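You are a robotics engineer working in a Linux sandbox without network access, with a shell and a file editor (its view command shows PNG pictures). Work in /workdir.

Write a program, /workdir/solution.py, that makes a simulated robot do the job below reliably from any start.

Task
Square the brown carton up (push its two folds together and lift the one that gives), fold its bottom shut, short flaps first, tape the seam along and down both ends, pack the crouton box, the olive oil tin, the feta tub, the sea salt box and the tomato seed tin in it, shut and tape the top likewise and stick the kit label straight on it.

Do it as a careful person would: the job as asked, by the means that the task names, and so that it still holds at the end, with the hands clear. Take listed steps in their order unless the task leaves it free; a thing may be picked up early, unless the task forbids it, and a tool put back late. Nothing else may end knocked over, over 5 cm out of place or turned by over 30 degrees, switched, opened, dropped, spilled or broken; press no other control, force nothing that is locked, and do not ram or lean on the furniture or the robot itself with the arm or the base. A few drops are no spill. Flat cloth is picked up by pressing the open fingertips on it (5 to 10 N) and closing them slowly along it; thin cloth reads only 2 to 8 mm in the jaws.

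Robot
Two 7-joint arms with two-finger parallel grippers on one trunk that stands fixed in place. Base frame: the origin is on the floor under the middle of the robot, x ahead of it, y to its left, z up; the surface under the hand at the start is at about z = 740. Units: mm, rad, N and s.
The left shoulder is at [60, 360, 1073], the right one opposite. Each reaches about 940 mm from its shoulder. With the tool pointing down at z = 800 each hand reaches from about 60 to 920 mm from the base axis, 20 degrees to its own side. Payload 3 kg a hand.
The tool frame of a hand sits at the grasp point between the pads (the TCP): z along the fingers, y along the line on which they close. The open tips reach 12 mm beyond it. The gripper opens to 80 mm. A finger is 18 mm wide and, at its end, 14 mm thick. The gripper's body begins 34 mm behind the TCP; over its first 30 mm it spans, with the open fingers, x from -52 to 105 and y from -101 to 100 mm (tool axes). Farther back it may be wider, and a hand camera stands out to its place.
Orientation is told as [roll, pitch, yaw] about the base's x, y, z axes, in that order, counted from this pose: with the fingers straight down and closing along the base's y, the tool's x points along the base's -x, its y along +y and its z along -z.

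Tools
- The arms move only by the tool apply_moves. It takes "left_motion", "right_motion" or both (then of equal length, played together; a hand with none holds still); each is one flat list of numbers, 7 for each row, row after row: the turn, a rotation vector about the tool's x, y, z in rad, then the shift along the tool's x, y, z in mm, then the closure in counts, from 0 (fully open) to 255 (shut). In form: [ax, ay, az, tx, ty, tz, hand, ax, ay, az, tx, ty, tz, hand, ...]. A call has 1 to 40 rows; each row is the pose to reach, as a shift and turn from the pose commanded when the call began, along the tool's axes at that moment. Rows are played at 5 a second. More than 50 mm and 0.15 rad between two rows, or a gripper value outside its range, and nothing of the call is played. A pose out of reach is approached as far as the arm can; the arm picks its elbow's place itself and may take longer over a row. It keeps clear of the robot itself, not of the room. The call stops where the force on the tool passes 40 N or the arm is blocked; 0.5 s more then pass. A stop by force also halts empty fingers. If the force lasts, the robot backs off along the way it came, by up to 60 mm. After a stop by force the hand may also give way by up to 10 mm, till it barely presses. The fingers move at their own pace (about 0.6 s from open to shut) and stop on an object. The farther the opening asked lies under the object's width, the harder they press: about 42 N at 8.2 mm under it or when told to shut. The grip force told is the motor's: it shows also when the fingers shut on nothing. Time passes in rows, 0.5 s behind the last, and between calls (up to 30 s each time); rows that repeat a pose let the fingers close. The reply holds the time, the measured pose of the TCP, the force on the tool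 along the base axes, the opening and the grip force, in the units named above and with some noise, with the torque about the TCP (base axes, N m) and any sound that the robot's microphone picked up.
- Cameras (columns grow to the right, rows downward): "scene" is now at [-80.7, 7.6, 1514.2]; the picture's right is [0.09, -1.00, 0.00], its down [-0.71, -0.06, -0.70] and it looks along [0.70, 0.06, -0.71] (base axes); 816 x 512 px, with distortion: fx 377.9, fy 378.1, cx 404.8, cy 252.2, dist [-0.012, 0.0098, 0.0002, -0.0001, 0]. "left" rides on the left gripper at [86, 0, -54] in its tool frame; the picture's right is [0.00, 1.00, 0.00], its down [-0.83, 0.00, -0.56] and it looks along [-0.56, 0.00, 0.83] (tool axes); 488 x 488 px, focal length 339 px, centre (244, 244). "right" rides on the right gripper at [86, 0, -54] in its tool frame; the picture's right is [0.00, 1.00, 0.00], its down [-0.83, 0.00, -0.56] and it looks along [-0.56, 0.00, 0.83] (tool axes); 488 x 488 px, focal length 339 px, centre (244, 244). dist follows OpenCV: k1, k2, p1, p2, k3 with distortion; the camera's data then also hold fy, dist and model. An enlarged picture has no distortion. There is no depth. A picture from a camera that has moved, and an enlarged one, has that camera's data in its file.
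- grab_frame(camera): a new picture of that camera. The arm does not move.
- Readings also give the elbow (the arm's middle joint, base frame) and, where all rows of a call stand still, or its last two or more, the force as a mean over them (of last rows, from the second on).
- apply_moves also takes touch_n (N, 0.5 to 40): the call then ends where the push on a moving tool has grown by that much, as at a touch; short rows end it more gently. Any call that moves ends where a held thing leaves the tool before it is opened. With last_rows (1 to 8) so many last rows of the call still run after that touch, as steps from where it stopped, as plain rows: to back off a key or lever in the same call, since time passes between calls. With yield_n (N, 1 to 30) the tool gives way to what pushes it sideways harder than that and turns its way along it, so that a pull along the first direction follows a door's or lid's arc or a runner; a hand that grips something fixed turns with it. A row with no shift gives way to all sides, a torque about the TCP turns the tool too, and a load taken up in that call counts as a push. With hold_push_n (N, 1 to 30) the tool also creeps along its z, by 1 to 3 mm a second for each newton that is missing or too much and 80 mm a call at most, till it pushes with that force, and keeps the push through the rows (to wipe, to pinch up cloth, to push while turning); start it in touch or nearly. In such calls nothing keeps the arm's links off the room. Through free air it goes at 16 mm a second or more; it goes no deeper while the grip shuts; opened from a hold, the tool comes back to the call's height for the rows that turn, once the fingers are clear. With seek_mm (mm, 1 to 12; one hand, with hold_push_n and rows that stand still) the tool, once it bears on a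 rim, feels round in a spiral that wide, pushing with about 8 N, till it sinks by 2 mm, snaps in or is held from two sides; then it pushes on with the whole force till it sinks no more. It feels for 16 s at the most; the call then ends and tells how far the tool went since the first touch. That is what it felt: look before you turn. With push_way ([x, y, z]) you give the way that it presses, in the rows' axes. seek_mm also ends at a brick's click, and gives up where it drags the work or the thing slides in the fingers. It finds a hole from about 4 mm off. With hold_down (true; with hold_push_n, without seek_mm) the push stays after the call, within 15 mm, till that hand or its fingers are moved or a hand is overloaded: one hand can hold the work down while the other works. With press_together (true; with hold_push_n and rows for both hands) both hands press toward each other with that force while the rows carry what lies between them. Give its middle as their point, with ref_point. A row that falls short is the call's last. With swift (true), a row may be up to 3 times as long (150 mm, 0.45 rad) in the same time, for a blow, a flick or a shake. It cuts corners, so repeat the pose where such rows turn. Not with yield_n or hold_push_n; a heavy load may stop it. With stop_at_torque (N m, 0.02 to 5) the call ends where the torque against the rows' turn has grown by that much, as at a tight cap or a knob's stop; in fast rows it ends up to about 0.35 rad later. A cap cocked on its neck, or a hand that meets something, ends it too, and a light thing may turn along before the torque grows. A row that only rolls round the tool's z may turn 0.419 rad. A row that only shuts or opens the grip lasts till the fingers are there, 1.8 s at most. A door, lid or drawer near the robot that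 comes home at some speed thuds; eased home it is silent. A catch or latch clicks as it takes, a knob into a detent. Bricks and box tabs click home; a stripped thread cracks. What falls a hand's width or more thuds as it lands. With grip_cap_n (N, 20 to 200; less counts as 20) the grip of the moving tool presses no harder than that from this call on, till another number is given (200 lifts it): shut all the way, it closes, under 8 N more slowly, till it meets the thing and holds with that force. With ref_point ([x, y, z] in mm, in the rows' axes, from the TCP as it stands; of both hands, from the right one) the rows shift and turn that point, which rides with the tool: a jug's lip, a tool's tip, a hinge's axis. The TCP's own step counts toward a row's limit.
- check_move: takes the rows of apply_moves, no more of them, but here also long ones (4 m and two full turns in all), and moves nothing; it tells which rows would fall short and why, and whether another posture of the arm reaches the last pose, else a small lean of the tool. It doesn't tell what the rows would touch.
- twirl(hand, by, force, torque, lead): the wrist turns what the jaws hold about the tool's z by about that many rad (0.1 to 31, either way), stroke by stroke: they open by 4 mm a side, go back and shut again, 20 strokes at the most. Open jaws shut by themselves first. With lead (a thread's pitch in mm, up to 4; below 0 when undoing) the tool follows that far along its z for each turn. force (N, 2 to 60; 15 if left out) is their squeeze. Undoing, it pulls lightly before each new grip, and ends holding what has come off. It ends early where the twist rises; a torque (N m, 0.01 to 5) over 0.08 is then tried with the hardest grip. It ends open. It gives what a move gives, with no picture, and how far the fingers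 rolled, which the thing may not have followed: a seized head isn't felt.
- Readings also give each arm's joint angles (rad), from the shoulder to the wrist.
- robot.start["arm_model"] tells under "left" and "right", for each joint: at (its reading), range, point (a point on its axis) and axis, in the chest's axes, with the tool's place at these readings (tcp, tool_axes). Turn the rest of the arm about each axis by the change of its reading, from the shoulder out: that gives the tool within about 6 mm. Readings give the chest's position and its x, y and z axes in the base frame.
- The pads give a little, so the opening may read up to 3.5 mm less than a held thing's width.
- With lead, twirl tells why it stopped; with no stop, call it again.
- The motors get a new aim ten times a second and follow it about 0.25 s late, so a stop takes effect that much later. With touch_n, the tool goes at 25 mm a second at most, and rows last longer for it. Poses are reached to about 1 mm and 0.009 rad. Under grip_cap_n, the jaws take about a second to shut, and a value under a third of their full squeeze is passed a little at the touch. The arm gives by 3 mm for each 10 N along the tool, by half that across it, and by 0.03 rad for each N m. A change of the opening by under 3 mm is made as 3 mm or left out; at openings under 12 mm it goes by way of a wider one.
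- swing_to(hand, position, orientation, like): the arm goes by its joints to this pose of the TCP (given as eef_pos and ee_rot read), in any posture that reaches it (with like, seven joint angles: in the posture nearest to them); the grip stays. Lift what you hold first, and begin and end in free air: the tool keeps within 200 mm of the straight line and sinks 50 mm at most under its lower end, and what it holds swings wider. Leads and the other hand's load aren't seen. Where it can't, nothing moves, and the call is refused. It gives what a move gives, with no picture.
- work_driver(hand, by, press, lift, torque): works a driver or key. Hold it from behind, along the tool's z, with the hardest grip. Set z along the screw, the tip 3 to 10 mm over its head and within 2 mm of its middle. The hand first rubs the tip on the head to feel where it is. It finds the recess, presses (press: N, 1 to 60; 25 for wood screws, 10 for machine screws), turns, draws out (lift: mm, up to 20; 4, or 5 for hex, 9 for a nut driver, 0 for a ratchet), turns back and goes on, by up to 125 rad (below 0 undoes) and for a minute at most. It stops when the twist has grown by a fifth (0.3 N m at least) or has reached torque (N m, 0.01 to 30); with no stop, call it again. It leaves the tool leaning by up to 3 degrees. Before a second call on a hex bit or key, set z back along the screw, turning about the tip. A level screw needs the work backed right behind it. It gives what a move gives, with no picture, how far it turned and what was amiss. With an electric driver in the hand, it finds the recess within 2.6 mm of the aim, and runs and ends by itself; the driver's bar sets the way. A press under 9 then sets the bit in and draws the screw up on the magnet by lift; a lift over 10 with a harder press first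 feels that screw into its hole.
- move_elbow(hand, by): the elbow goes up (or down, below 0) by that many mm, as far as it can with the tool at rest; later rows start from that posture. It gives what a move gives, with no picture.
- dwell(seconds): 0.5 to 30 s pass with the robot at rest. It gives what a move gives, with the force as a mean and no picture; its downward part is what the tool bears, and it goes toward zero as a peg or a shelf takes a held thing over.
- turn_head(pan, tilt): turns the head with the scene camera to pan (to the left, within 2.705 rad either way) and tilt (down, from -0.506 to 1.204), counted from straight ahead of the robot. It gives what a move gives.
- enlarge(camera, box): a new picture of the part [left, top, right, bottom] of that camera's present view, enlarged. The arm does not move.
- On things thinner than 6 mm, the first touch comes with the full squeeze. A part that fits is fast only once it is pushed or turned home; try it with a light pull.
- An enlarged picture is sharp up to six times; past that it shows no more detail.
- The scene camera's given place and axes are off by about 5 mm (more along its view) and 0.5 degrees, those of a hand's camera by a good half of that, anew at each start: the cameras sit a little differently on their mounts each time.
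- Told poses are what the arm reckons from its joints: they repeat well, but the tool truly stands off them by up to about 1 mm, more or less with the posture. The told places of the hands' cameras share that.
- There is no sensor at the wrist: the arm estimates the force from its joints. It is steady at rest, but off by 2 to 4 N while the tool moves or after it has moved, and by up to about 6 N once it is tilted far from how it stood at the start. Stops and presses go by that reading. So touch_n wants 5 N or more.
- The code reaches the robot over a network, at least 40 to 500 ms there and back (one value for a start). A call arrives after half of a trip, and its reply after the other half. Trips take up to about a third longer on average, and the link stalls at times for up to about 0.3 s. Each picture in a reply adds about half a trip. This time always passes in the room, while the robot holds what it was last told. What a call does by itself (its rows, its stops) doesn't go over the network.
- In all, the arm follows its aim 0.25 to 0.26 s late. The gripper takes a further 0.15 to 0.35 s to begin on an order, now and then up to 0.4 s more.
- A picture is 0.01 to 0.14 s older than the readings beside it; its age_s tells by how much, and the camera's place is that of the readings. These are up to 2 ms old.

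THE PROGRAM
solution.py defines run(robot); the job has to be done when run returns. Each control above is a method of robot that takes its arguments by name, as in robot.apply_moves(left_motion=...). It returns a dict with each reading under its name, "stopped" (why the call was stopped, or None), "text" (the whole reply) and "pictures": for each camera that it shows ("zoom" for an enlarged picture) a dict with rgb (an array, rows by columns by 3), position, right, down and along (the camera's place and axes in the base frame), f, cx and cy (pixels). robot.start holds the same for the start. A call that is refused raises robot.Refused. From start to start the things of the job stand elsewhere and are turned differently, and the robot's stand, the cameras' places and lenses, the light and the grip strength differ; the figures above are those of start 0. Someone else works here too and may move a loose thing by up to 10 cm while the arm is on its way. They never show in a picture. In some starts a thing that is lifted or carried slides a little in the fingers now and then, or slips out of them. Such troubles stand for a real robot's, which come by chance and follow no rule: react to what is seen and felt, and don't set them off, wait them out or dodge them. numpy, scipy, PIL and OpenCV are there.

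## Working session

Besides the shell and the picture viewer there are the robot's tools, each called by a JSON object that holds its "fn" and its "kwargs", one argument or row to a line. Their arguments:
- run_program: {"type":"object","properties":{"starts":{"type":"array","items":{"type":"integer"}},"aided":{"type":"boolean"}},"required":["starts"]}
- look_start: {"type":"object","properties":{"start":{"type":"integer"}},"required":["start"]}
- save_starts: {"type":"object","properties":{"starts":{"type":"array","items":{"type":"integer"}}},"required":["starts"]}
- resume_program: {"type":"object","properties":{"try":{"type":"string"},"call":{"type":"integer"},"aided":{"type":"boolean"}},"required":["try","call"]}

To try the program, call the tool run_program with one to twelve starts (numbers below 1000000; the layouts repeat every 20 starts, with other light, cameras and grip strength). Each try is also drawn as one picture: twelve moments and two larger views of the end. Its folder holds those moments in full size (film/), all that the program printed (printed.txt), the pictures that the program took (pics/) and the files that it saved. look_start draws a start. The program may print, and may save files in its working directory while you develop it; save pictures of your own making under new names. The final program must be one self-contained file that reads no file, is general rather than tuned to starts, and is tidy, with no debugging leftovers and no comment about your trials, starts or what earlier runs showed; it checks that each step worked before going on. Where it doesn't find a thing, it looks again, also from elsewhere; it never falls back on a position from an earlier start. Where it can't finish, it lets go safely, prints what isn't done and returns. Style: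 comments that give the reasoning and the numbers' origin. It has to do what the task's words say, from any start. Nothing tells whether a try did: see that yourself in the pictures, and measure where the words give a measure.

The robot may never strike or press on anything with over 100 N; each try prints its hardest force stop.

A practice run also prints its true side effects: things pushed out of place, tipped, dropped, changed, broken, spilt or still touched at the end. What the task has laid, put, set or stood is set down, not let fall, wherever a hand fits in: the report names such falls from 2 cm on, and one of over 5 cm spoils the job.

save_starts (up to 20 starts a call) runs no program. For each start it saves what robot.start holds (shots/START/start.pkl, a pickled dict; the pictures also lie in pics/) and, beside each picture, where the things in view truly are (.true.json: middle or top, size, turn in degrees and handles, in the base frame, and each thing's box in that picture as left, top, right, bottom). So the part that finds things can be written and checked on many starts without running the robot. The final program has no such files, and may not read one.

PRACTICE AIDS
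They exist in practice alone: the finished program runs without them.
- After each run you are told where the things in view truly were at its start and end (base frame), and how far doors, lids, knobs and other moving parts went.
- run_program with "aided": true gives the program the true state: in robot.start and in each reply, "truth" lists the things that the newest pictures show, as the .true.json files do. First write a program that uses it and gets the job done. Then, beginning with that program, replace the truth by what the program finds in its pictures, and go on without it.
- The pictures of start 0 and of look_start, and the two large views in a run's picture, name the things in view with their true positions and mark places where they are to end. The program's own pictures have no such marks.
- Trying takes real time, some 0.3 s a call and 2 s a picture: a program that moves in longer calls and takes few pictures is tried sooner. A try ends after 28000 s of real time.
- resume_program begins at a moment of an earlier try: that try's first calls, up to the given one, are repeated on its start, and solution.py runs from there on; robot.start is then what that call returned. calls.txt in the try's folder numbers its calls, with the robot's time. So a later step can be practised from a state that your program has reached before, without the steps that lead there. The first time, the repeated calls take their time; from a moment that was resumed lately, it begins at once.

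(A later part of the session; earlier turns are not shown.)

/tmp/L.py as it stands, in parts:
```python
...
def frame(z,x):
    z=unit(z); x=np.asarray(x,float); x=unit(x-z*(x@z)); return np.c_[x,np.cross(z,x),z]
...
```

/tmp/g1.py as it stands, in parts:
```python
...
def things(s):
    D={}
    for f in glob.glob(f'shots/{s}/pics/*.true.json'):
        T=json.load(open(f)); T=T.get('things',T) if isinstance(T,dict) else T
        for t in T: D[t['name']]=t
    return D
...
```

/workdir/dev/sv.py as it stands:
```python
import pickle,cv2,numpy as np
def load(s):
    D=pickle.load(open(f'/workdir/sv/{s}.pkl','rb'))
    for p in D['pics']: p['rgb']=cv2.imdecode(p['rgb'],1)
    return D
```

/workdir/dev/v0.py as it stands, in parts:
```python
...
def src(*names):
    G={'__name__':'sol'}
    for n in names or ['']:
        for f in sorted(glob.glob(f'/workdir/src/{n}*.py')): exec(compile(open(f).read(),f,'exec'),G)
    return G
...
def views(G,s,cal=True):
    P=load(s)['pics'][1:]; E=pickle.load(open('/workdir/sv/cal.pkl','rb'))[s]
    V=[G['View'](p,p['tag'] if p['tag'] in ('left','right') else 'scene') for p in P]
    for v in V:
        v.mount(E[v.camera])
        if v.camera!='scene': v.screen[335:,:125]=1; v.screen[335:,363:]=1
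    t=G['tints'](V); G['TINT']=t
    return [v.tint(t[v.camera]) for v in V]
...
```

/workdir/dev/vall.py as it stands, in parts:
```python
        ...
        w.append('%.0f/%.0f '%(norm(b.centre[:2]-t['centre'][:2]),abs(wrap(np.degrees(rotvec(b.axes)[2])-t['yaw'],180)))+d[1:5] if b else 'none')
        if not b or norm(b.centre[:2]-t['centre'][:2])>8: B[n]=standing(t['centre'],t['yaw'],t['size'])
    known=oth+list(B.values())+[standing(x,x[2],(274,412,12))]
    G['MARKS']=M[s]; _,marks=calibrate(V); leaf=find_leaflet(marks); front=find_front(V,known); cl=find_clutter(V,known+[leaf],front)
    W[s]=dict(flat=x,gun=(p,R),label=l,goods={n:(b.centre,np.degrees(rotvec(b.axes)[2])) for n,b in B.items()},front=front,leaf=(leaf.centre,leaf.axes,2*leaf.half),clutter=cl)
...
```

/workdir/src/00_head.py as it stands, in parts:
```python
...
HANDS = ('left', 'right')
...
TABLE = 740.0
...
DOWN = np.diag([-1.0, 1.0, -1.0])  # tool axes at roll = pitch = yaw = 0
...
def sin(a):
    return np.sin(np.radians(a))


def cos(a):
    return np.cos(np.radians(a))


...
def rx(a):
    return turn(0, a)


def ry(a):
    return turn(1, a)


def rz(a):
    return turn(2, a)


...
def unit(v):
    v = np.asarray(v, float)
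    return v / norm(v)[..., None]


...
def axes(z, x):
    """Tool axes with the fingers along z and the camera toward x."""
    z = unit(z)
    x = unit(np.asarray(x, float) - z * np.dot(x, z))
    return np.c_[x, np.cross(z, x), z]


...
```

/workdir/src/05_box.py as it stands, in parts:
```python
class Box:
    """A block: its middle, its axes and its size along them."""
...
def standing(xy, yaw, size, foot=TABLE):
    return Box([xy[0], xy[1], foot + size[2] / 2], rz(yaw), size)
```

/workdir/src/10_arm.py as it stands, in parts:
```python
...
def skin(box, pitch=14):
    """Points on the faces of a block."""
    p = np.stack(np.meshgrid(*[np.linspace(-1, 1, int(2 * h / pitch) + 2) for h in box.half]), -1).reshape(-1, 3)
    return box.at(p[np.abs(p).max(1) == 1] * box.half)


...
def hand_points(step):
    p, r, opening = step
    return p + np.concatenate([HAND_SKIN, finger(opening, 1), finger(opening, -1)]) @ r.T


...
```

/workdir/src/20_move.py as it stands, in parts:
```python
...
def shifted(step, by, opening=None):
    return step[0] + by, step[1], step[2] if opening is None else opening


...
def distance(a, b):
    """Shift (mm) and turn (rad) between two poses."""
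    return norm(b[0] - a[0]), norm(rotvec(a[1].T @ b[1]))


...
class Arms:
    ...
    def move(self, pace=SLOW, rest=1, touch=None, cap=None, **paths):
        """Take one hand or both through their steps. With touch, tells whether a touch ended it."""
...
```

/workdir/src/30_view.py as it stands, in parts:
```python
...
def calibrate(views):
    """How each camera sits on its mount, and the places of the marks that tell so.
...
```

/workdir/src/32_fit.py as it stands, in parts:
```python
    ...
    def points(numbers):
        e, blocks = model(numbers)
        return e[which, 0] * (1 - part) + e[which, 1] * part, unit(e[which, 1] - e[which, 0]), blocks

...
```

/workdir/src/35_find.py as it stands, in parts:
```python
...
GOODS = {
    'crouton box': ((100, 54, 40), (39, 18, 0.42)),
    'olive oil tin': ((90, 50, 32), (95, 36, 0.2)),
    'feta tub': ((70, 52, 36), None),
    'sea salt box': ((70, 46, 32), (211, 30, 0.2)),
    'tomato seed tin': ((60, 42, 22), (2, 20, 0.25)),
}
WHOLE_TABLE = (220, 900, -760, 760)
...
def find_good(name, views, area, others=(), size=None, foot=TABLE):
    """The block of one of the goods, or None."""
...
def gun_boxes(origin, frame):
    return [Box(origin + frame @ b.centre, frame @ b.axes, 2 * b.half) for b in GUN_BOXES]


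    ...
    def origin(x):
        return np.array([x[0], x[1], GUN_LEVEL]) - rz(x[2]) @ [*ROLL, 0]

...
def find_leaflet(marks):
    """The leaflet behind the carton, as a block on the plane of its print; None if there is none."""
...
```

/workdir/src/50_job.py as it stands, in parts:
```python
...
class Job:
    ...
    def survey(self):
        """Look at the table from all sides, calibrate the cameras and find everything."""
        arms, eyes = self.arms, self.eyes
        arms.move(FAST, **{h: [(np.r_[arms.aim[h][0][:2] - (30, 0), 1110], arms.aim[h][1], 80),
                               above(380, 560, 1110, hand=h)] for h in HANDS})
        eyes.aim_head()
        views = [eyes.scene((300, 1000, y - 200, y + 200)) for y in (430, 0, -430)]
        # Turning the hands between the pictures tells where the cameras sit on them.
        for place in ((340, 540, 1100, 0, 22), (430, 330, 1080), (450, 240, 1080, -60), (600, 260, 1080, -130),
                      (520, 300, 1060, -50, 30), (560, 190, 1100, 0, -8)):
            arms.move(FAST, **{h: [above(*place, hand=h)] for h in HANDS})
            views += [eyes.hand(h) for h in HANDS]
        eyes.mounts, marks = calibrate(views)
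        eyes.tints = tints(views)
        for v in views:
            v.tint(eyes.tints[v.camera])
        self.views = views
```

View /tmp/a.png

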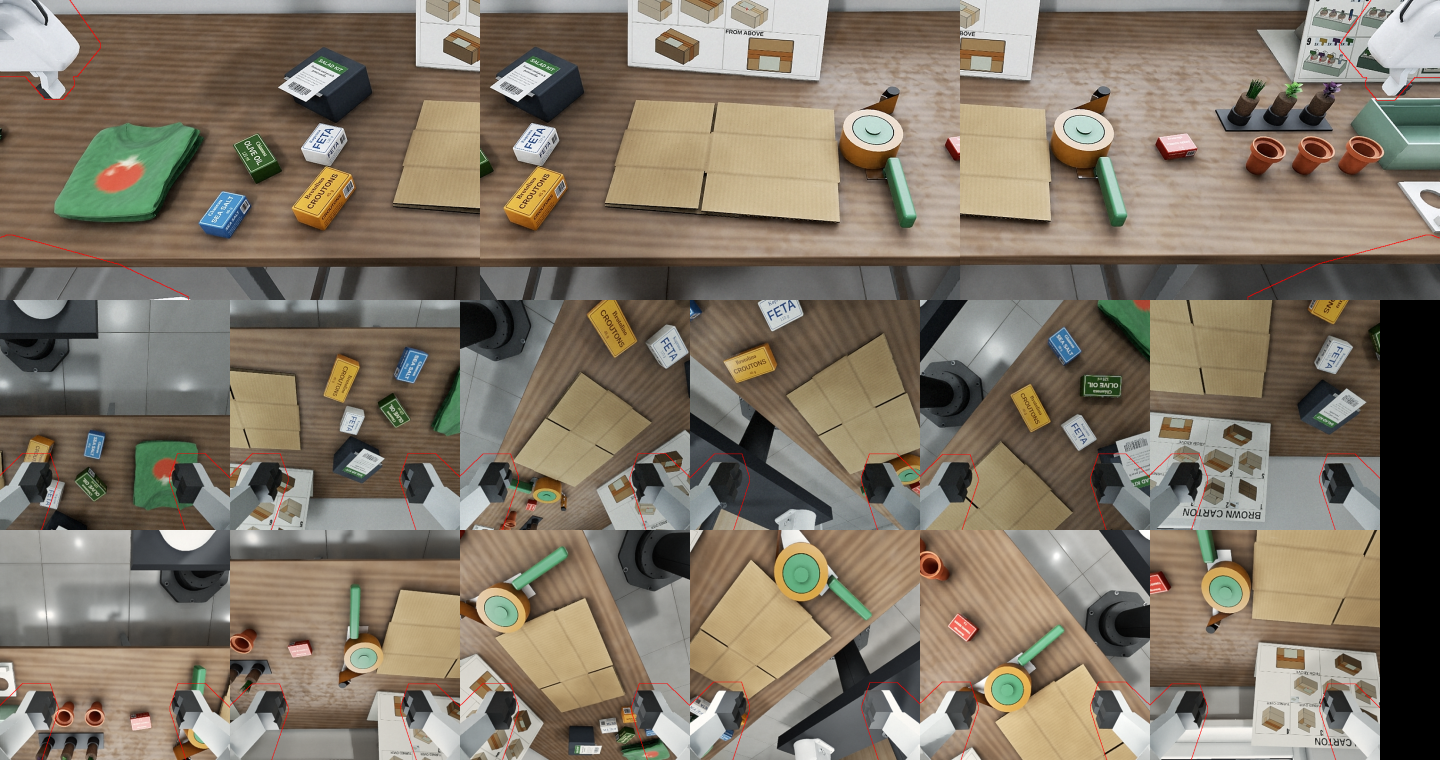

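```bash
cd /workdir && cat > src/40_steps.py <<'E'


# ---------------------------------------------------------------------------------------------
# Where the hands go on the carton
#
# It is 240 by 170 inside, of 3.5 mm card; its walls are 101 high and its flaps 87 long. The hinges
# lie on the inner faces, those of the long flaps 4 mm above those of the short ones.

CARD, LONG, SHORT, FLAP = 3.5, 240, 170, 87
END, FLANK = LONG / 2 + CARD, SHORT / 2 + CARD  # the outer faces, from the middle


def tip_on(point, normal, r, opening):
    """The step that puts the fingertips' rear edge at a point of a face with this outward normal.

    That edge is the one away from the camera. Where the front edge would cut into the face, the
    tips rest on that one.
    """
    return np.array(point, float) - r @ (-9, 0, 12) + normal * max(0, -18 * (r[:, 0] @ normal)), r, opening


def placed(step, origin, frame):
    return origin + frame @ step[0], frame @ step[1], step[2]


def pair(steps):
    """Steps of (left, right) as the two paths of a move."""
    return dict(zip(HANDS, zip(*steps)))


def leaning(side, lean):
    """Fingers down, camera toward +y or -y, and the wrist leaning that way."""
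    return axes((0, -side * sin(lean), -cos(lean)), (0, side * cos(lean), -sin(lean)))


# The fingers take the folds this far toward the bottom flaps. When the tube has been stood on end,
# the hands, then upright, end that much higher over the things on the table.
FOLD_OFFSET, FOLD_OPENING = 22, 20


def folds(flat, angle, gap=0, up=0):
    """Both hands at the folds of the carton as it opens; angle is that between its lower walls.

    The crease between the lower walls stays on the table. The right fold is the one that gives: the
    right fingers lean over it, so as to push on its upper layer, and lift it as they push. From 55
    degrees on the long wall rises too, which keeps the line between the folds level.
    """
    tilt = max(0, min(angle - 55, np.interp(angle, (55, 90, 120), (16, 35, 45))))
    crease = np.array([-FOLD_OFFSET, -35, TABLE + 5 + up])
    left = crease + Z + LONG * np.array([0, cos(tilt), sin(tilt)])
    right = crease + SHORT * np.array([0, -cos(angle - tilt), sin(angle - tilt)])
    # The arms give under the 10 N that it takes to start the folds; after that it takes 2 N.
    squeeze = (np.interp(angle, (2, 8, 14, 25, 60, 90), (2, 4, 3, 0, -2, -3)) - gap) * unit(left - right)
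    steps = []
    for side, point, lean, height in ((1, left, np.interp(angle - tilt, (55, 80, 90), (4, 35, 55)), 2.8),
                                      (-1, right, np.interp(angle, (0, 50, 90, 135), (-12, -20, 0, 50)), 9)):
        r = leaning(side, lean)
        step = (point - side * squeeze - r @ (-9, 0, 12 - height), r, FOLD_OPENING)
        steps.append(placed(step, np.r_[flat[:2], 0], rz(flat[2])))
    return steps


def tube_grip(centre, frame, gap, lean=78):
    """Both hands on the short walls of the tube, opened to its stop at 135 degrees.

    There it is rigid, and the folds lie straight across from each other. The fingers hold on a
    wall only within some 15 degrees of its normal.
    """
    return [placed(tip_on((-FOLD_OFFSET, s * (FLANK + gap), 8 * s), s * Y, leaning(s, lean), FOLD_OPENING), centre, frame)
            for s in (1, -1)]


def tube_release(xy, yaw):
    """The hands leave the tube that stands on end. It follows them for 45 mm."""
    return [tube_grip(np.r_[xy, TABLE + 137 + up], rz(yaw) @ ry(90), gap)
            for gap, up in ((-4, 0), (30, 0), (70, 25), (75, 190))]


class Carton:
    """The squared carton: x across the seam and away from the robot, y along it to the left.

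    Heights count from the hinges of the upper short flaps. Bottom up, it stands on its top flaps.
    """

    def __init__(self, xy, yaw, bottom_up, skew=0, flaps=(0, 0, 0, 0)):
        self.xy, self.yaw, self.bottom_up, self.skew = np.array(xy, float), yaw, bottom_up, skew
        self.flaps = np.array(flaps, float)  # near, far, right, left; 0 is upright and 90 is shut
        self.origin = np.r_[self.xy, TABLE + (182.5 if bottom_up else 98.5)]
        self.frame = rz(yaw)

    def step(self, step):
        return placed(step, self.origin, self.frame)

    def at(self, local):
        return self.origin + np.asarray(local, float) @ self.frame.T

    def block(self):
        """All the room that it takes up."""
        rise = FLAP * cos(min(self.flaps.min(), 90)) + 8
        return standing(self.xy, self.yaw, (2 * FLANK + 4, 2 * END + 4 + SHORT * abs(sin(self.skew)),
                                            self.origin[2] + rise - TABLE))

    def short_flap_grip(self, side, opening, up=0):
        """Jaws from above over a short flap, 30 mm down it."""
        return self.step((np.array([0, side * (END - CARD / 2), 69 + up]), rz(self.skew) @ DOWN, opening))

    def straddle(self, side, angle, radius, opening, roll=0, gap=0, out=0, up=0):
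        """A hand at one end, its jaws astride the near long flap's side edge.

        The inner finger is on the short flap, which stands at the angle, at the radius from its
        hinge. roll turns the hand with the long flap.
        """
        r = axes((0, -side * cos(25), -sin(25)), Z)
        along, normal = np.array([0, -side * sin(angle), cos(angle)]), np.array([0, side * cos(angle), sin(angle)])
        point = (-FLANK + CARD / 2, side * (LONG / 2 + out), up) + along * radius + normal * (CARD + gap)
        hinge = np.array([-SHORT / 2, 0, 4])
        return self.step(placed(shifted(tip_on(point, normal, r, opening), -hinge), hinge, ry(roll)))

    def push(self, side, angle, gap=0):
        """Shut fingers on a long flap (side -1: the near one), the camera turned outward.

        Both hands can then press side by side, back to back, so that neither turns the carton.
        """
        along, normal = np.array([-side * sin(angle), 0, cos(angle)]), np.array([side * cos(angle), 0, sin(angle)])
        point = (side * SHORT / 2, side * 24, 4) + along * 66 + normal * (CARD + gap)
        return self.step(tip_on(point, normal, axes((-side * sin(22), 0, -cos(22)), side * X), 0))

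    def hold(self, x, y, height, opening, lean=0):
        """The left fingers over the shut top, their camera and their lean toward the left end."""
        return self.step(tip_on((x, y, 7.5 + height), Z, leaning(1, lean), opening))

    def gun(self, y, height, angle):
        """The gun's origin and axes with its roller across the seam; at angle 0 it points down."""
        ahead = np.array([0, sin(angle), -cos(angle)])
        return self.at((0, y, 7.5 + height)), self.frame @ axes(-X, ahead)

    def inside(self, y, z, opening, lean=0):
        """A hand in the open carton. It is 157 deep with its camera and fits only at x = 26."""
        return self.at((26, y, z - self.origin[2])), self.frame @ rx(lean) @ DOWN, opening

    def label(self, laid, up=0, opening=0, away=0):
        """The left hand as it rolls the label out over the near flap and half of the tape."""
        r = axes((0, -cos(62), -sin(62)), X)
        return self.step((np.array([-42, laid - 57, 7.5 + up]) - r[:, 2] * (109.5 - laid + away), r, opening))


def wall_grip(centre, yaw, roll, gap, tilt=None):
    """Open jaws against both end walls; roll turns the carton over, about its seam.

    The wrists lean up by 12 degrees at both ends of the turn; the camera starts below.
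    """
    tilt = 12 * (roll / 90 - 1) if tilt is None else tilt
    return [placed(tip_on((0, s * (END + gap), 9), s * Y, axes((0, -s * cos(tilt), sin(tilt)), -Z), 80),
                   centre, rz(yaw) @ ry(roll)) for s in (1, -1)]


def turn_over(start, goal, height, gap=-3.3):
    """The steps that turn the carton over; it is held at this height when bottom up."""
    top = TABLE + 235  # its open flaps then clear the feeder
    steps = [wall_grip(np.r_[start.xy, z], start.yaw, 0, gap) for z in (height, top)]
    steps += [wall_grip(np.r_[start.xy + (goal.xy - start.xy) * u, top], start.yaw + (goal.yaw - start.yaw) * u,
                        180 * u, gap) for u in np.linspace(0, 1, 13)[1:]]
    return steps + [wall_grip(np.r_[goal.xy, 2 * TABLE + 190 - height], goal.yaw, 180, gap)]


# The jaws take the handle at its front end, near the gun's centre of weight. They lean 25 degrees
# toward the roller, which keeps the wrist within its range all the way round the carton.
GUN_GRIP = (np.array([-176, 32.7, 5.0]), ry(-25) @ DOWN @ rz(180), 0)

# The roller's way (y, height, the gun's angle): up the right end, along the seam, down the left end.
TAPE_WAY = [(-175, -50, 5), (-136, -50, 5), (-136, 12, 5), (0, 12, 5), (112, 12, 5), (112, 12, -58), (136, 12, -58),
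            (136, -62, -58), (136, -62, -35), (175, -30, -35)]
E
cat > src/45_plan.py <<'E'


# ---------------------------------------------------------------------------------------------
# Choosing where to work

ROOM_NEEDED = 14  # between a hand and a thing: twice what the pictures and the arm may be off
WRIST_SKIN = np.array([(48 * cos(a), 48 * sin(a), z) for a in range(0, 360, 20) for z in range(-240, -110, 20)])


def underside(steps, boxes=()):
    """The lowest points, one for each 8 mm square, of the hands at the steps and of the blocks."""
    p = np.concatenate([np.r_[hand_points(s), s[0] + WRIST_SKIN @ s[1].T] for s in steps] + [skin(b) for b in boxes])
    p = p[p[:, 2].argsort()]
    return p[np.unique((p[:, :2] / 8).round(), axis=0, return_index=True)[1]]


def spread_out(points, places):
    """Points given about the origin, at each of the places (x, y, yaw)."""
    return points @ np.swapaxes(rz(places[:, 2]), 1, 2) + np.c_[places[:, :2], 0 * places[:, 2]][:, None]


def grid_of(xs, ys, yaws):
    return np.array(list(itertools.product(xs, ys, yaws)), float)


def crowding(points, places, things, need=ROOM_NEEDED):
    """For each thing, by how much it is too near to the points at each of the places."""
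    short = {}
    for name, boxes in things.items():
        low = points[points[:, 2] < max(b.at(Box.CORNERS * b.half)[:, 2].max() for b in boxes) + need]
        gap = np.full(len(places), float(need))
        if len(low):
            for i in range(0, len(places), 200):
                at = spread_out(low, places[i:i + 200])
                gap[i:i + 200] = np.min([b.distance(at).min(1) for b in boxes], 0)
        short[name] = np.maximum(0, need - gap)
    return short


def price(short, cleared=()):
    """What too little room costs. One of the goods can be set aside, at the price of 100 mm of way."""
    return sum(np.where(s > 3, 100, 10 * s) if name in GOODS else 15 * s + 3 * s * s
               for name, s in short.items() if name not in cleared)


def flat_block(flat):
    return standing(flat, flat[2], (275, 413, 13))


def squaring_zone():
    steps = [s for angle in (2, 20, 55, 75, 100, 126) for s in folds((0, 0, 0), angle)] + folds((0, 0, 0), 2, gap=9)
    return underside(steps)


def standing_zone(height):
    """The room for folding and taping the bottom, and for taking the carton to turn it over."""
    c = Carton((0, 0), 0, True)
    steps = [s for gap in (0, 12, 25) for s in wall_grip(np.array([0, 0, height]), 0, 0, gap)]
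    return underside(steps + [c.push(1, 0, 45), c.push(1, 90)], [standing((0, 0), 0, (205, 265, 10))])


def upright_zone(height):
    """The room for setting the carton down, and for shutting, taping and labelling its top."""
    c = Carton((0, 0), 0, False)
    steps = [s for gap in (0, 20) for s in wall_grip(np.array([0, 0, 2 * TABLE + 190 - height]), 0, 180, gap)]
    boxes = [standing((0, 0), 0, (195, 260, 10))]
    turned = underside(steps, boxes)
    steps = [c.straddle(s, 89.5, 22.5, 0, roll, up=up) for s in (1, -1) for roll, up in ((0, 0), (38, 0))]
    steps += [c.straddle(1, 89.5, 22.5, 0, 54, up=42, out=out) for out in (0, 50)]
    steps += [c.straddle(-1, 89.5, 22.5, 0, 34, up=25, out=50), c.push(1, 0, 45), c.push(1, 90)]
    steps += [c.hold(0, 105, 0, 70, 50), c.label(85.5, away=40)]
    for way in TAPE_WAY:
        steps.append(placed(GUN_GRIP, *c.gun(*way)))
        boxes += gun_boxes(*c.gun(*way))
    return turned, underside(steps, boxes)
E
python - <<'E'
s=open('/workdir/src/50_job.py').read()
s=s.replace("""        for place in ((340, 540, 1100, 0, 22), (430, 330, 1080)""","""        for place in ((380, 560, 1110), (430, 330, 1080)""")
open('/workdir/src/50_job.py','w').write(s)
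s=open('/workdir/src/35_find.py').read()
s=s.replace("(2, 20, 0.25)","(3, 18, 0.13)")
open('/workdir/src/35_find.py','w').write(s)
s=open('/workdir/dev/vall.py').read()
s=s.replace("if not b or norm","if b is None or norm").replace("leaf=find_leaflet(marks);","leaf=find_leaflet(marks); assert leaf,len(marks);")
open('/workdir/dev/vall.py','w').write(s)
E
cat > /tmp/t.py <<'E'
from v0 import *
G=src(); globals().update(G)
M=pickle.load(open('/tmp/marks.pkl','rb'))
for s in (16,17,18,19):
    V=views(G,s); G['MARKS']=M[s]; _,marks=calibrate(V); print(s,len(marks),((marks[:,2]>755)&(marks[:,0]>700)).sum(),find_leaflet(marks), find_good('tomato seed tin',V,WHOLE_TABLE).centre)
E
./py /tmp/t.py
```

```text
16 561 55 None [ 469.47271186 -491.17612757  751.        ]Traceback (most recent call last):
  File "/tmp/t.py", line 5, in <module>
    V=views(G,s); G['MARKS']=M[s]; _,marks=calibrate(V); print(s,len(marks),((marks[:,2]>755)&(marks[:,0]>700)).sum(),find_leaflet(marks), find_good('tomato seed tin',V,WHOLE_TABLE).centre)
                                                                                                                                           ^^^^^^^^^^^^^^^^^^^^^^^^^^^^^^^^^^^^^^^^^^^^^^^^^
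AttributeError: 'NoneType' object has no attribute 'centre'
```

```bash
cd /workdir; ls; ls src dev; wc -l src/*.py
```

```text
dev
pics
py
runs
shots
solution.py
src
start0
sv
dev:
aik.py
aik_lib.py
build.py
e1.py
e10.py
e11.py
e12.py
e13.py
e14.py
e15.py
e16.py
e17.py
e18.py
e19.py
e2.py
e20.py
e21.py
e22.py
e23.py
e24.py
e25.py
e26.py
e27.py
e28.py
e29.py
e3.py
e30.py
e31.py
e32.py
e33.py
e34.py
e4.py
e5.py
e6.py
e7.py
e8.py
e9.py
flip.py
fold.py
harness.py
kin.py
layouts.py
lib0.py
mont.py
pack.py
plan.py
showsv.py
sv.py
tape.py
v0.py
vall.py
vcal.py
vt.py

src:
00_head.py
05_box.py
10_arm.py
20_move.py
30_view.py
32_fit.py
35_find.py
38_eyes.py
40_steps.py
45_plan.py
50_job.py
   85 src/00_head.py
   35 src/05_box.py
  181 src/10_arm.py
  150 src/20_move.py
  161 src/30_view.py
   89 src/32_fit.py
  210 src/35_find.py
   43 src/38_eyes.py
  172 src/40_steps.py
   75 src/45_plan.py
   32 src/50_job.py
 1233 total
```

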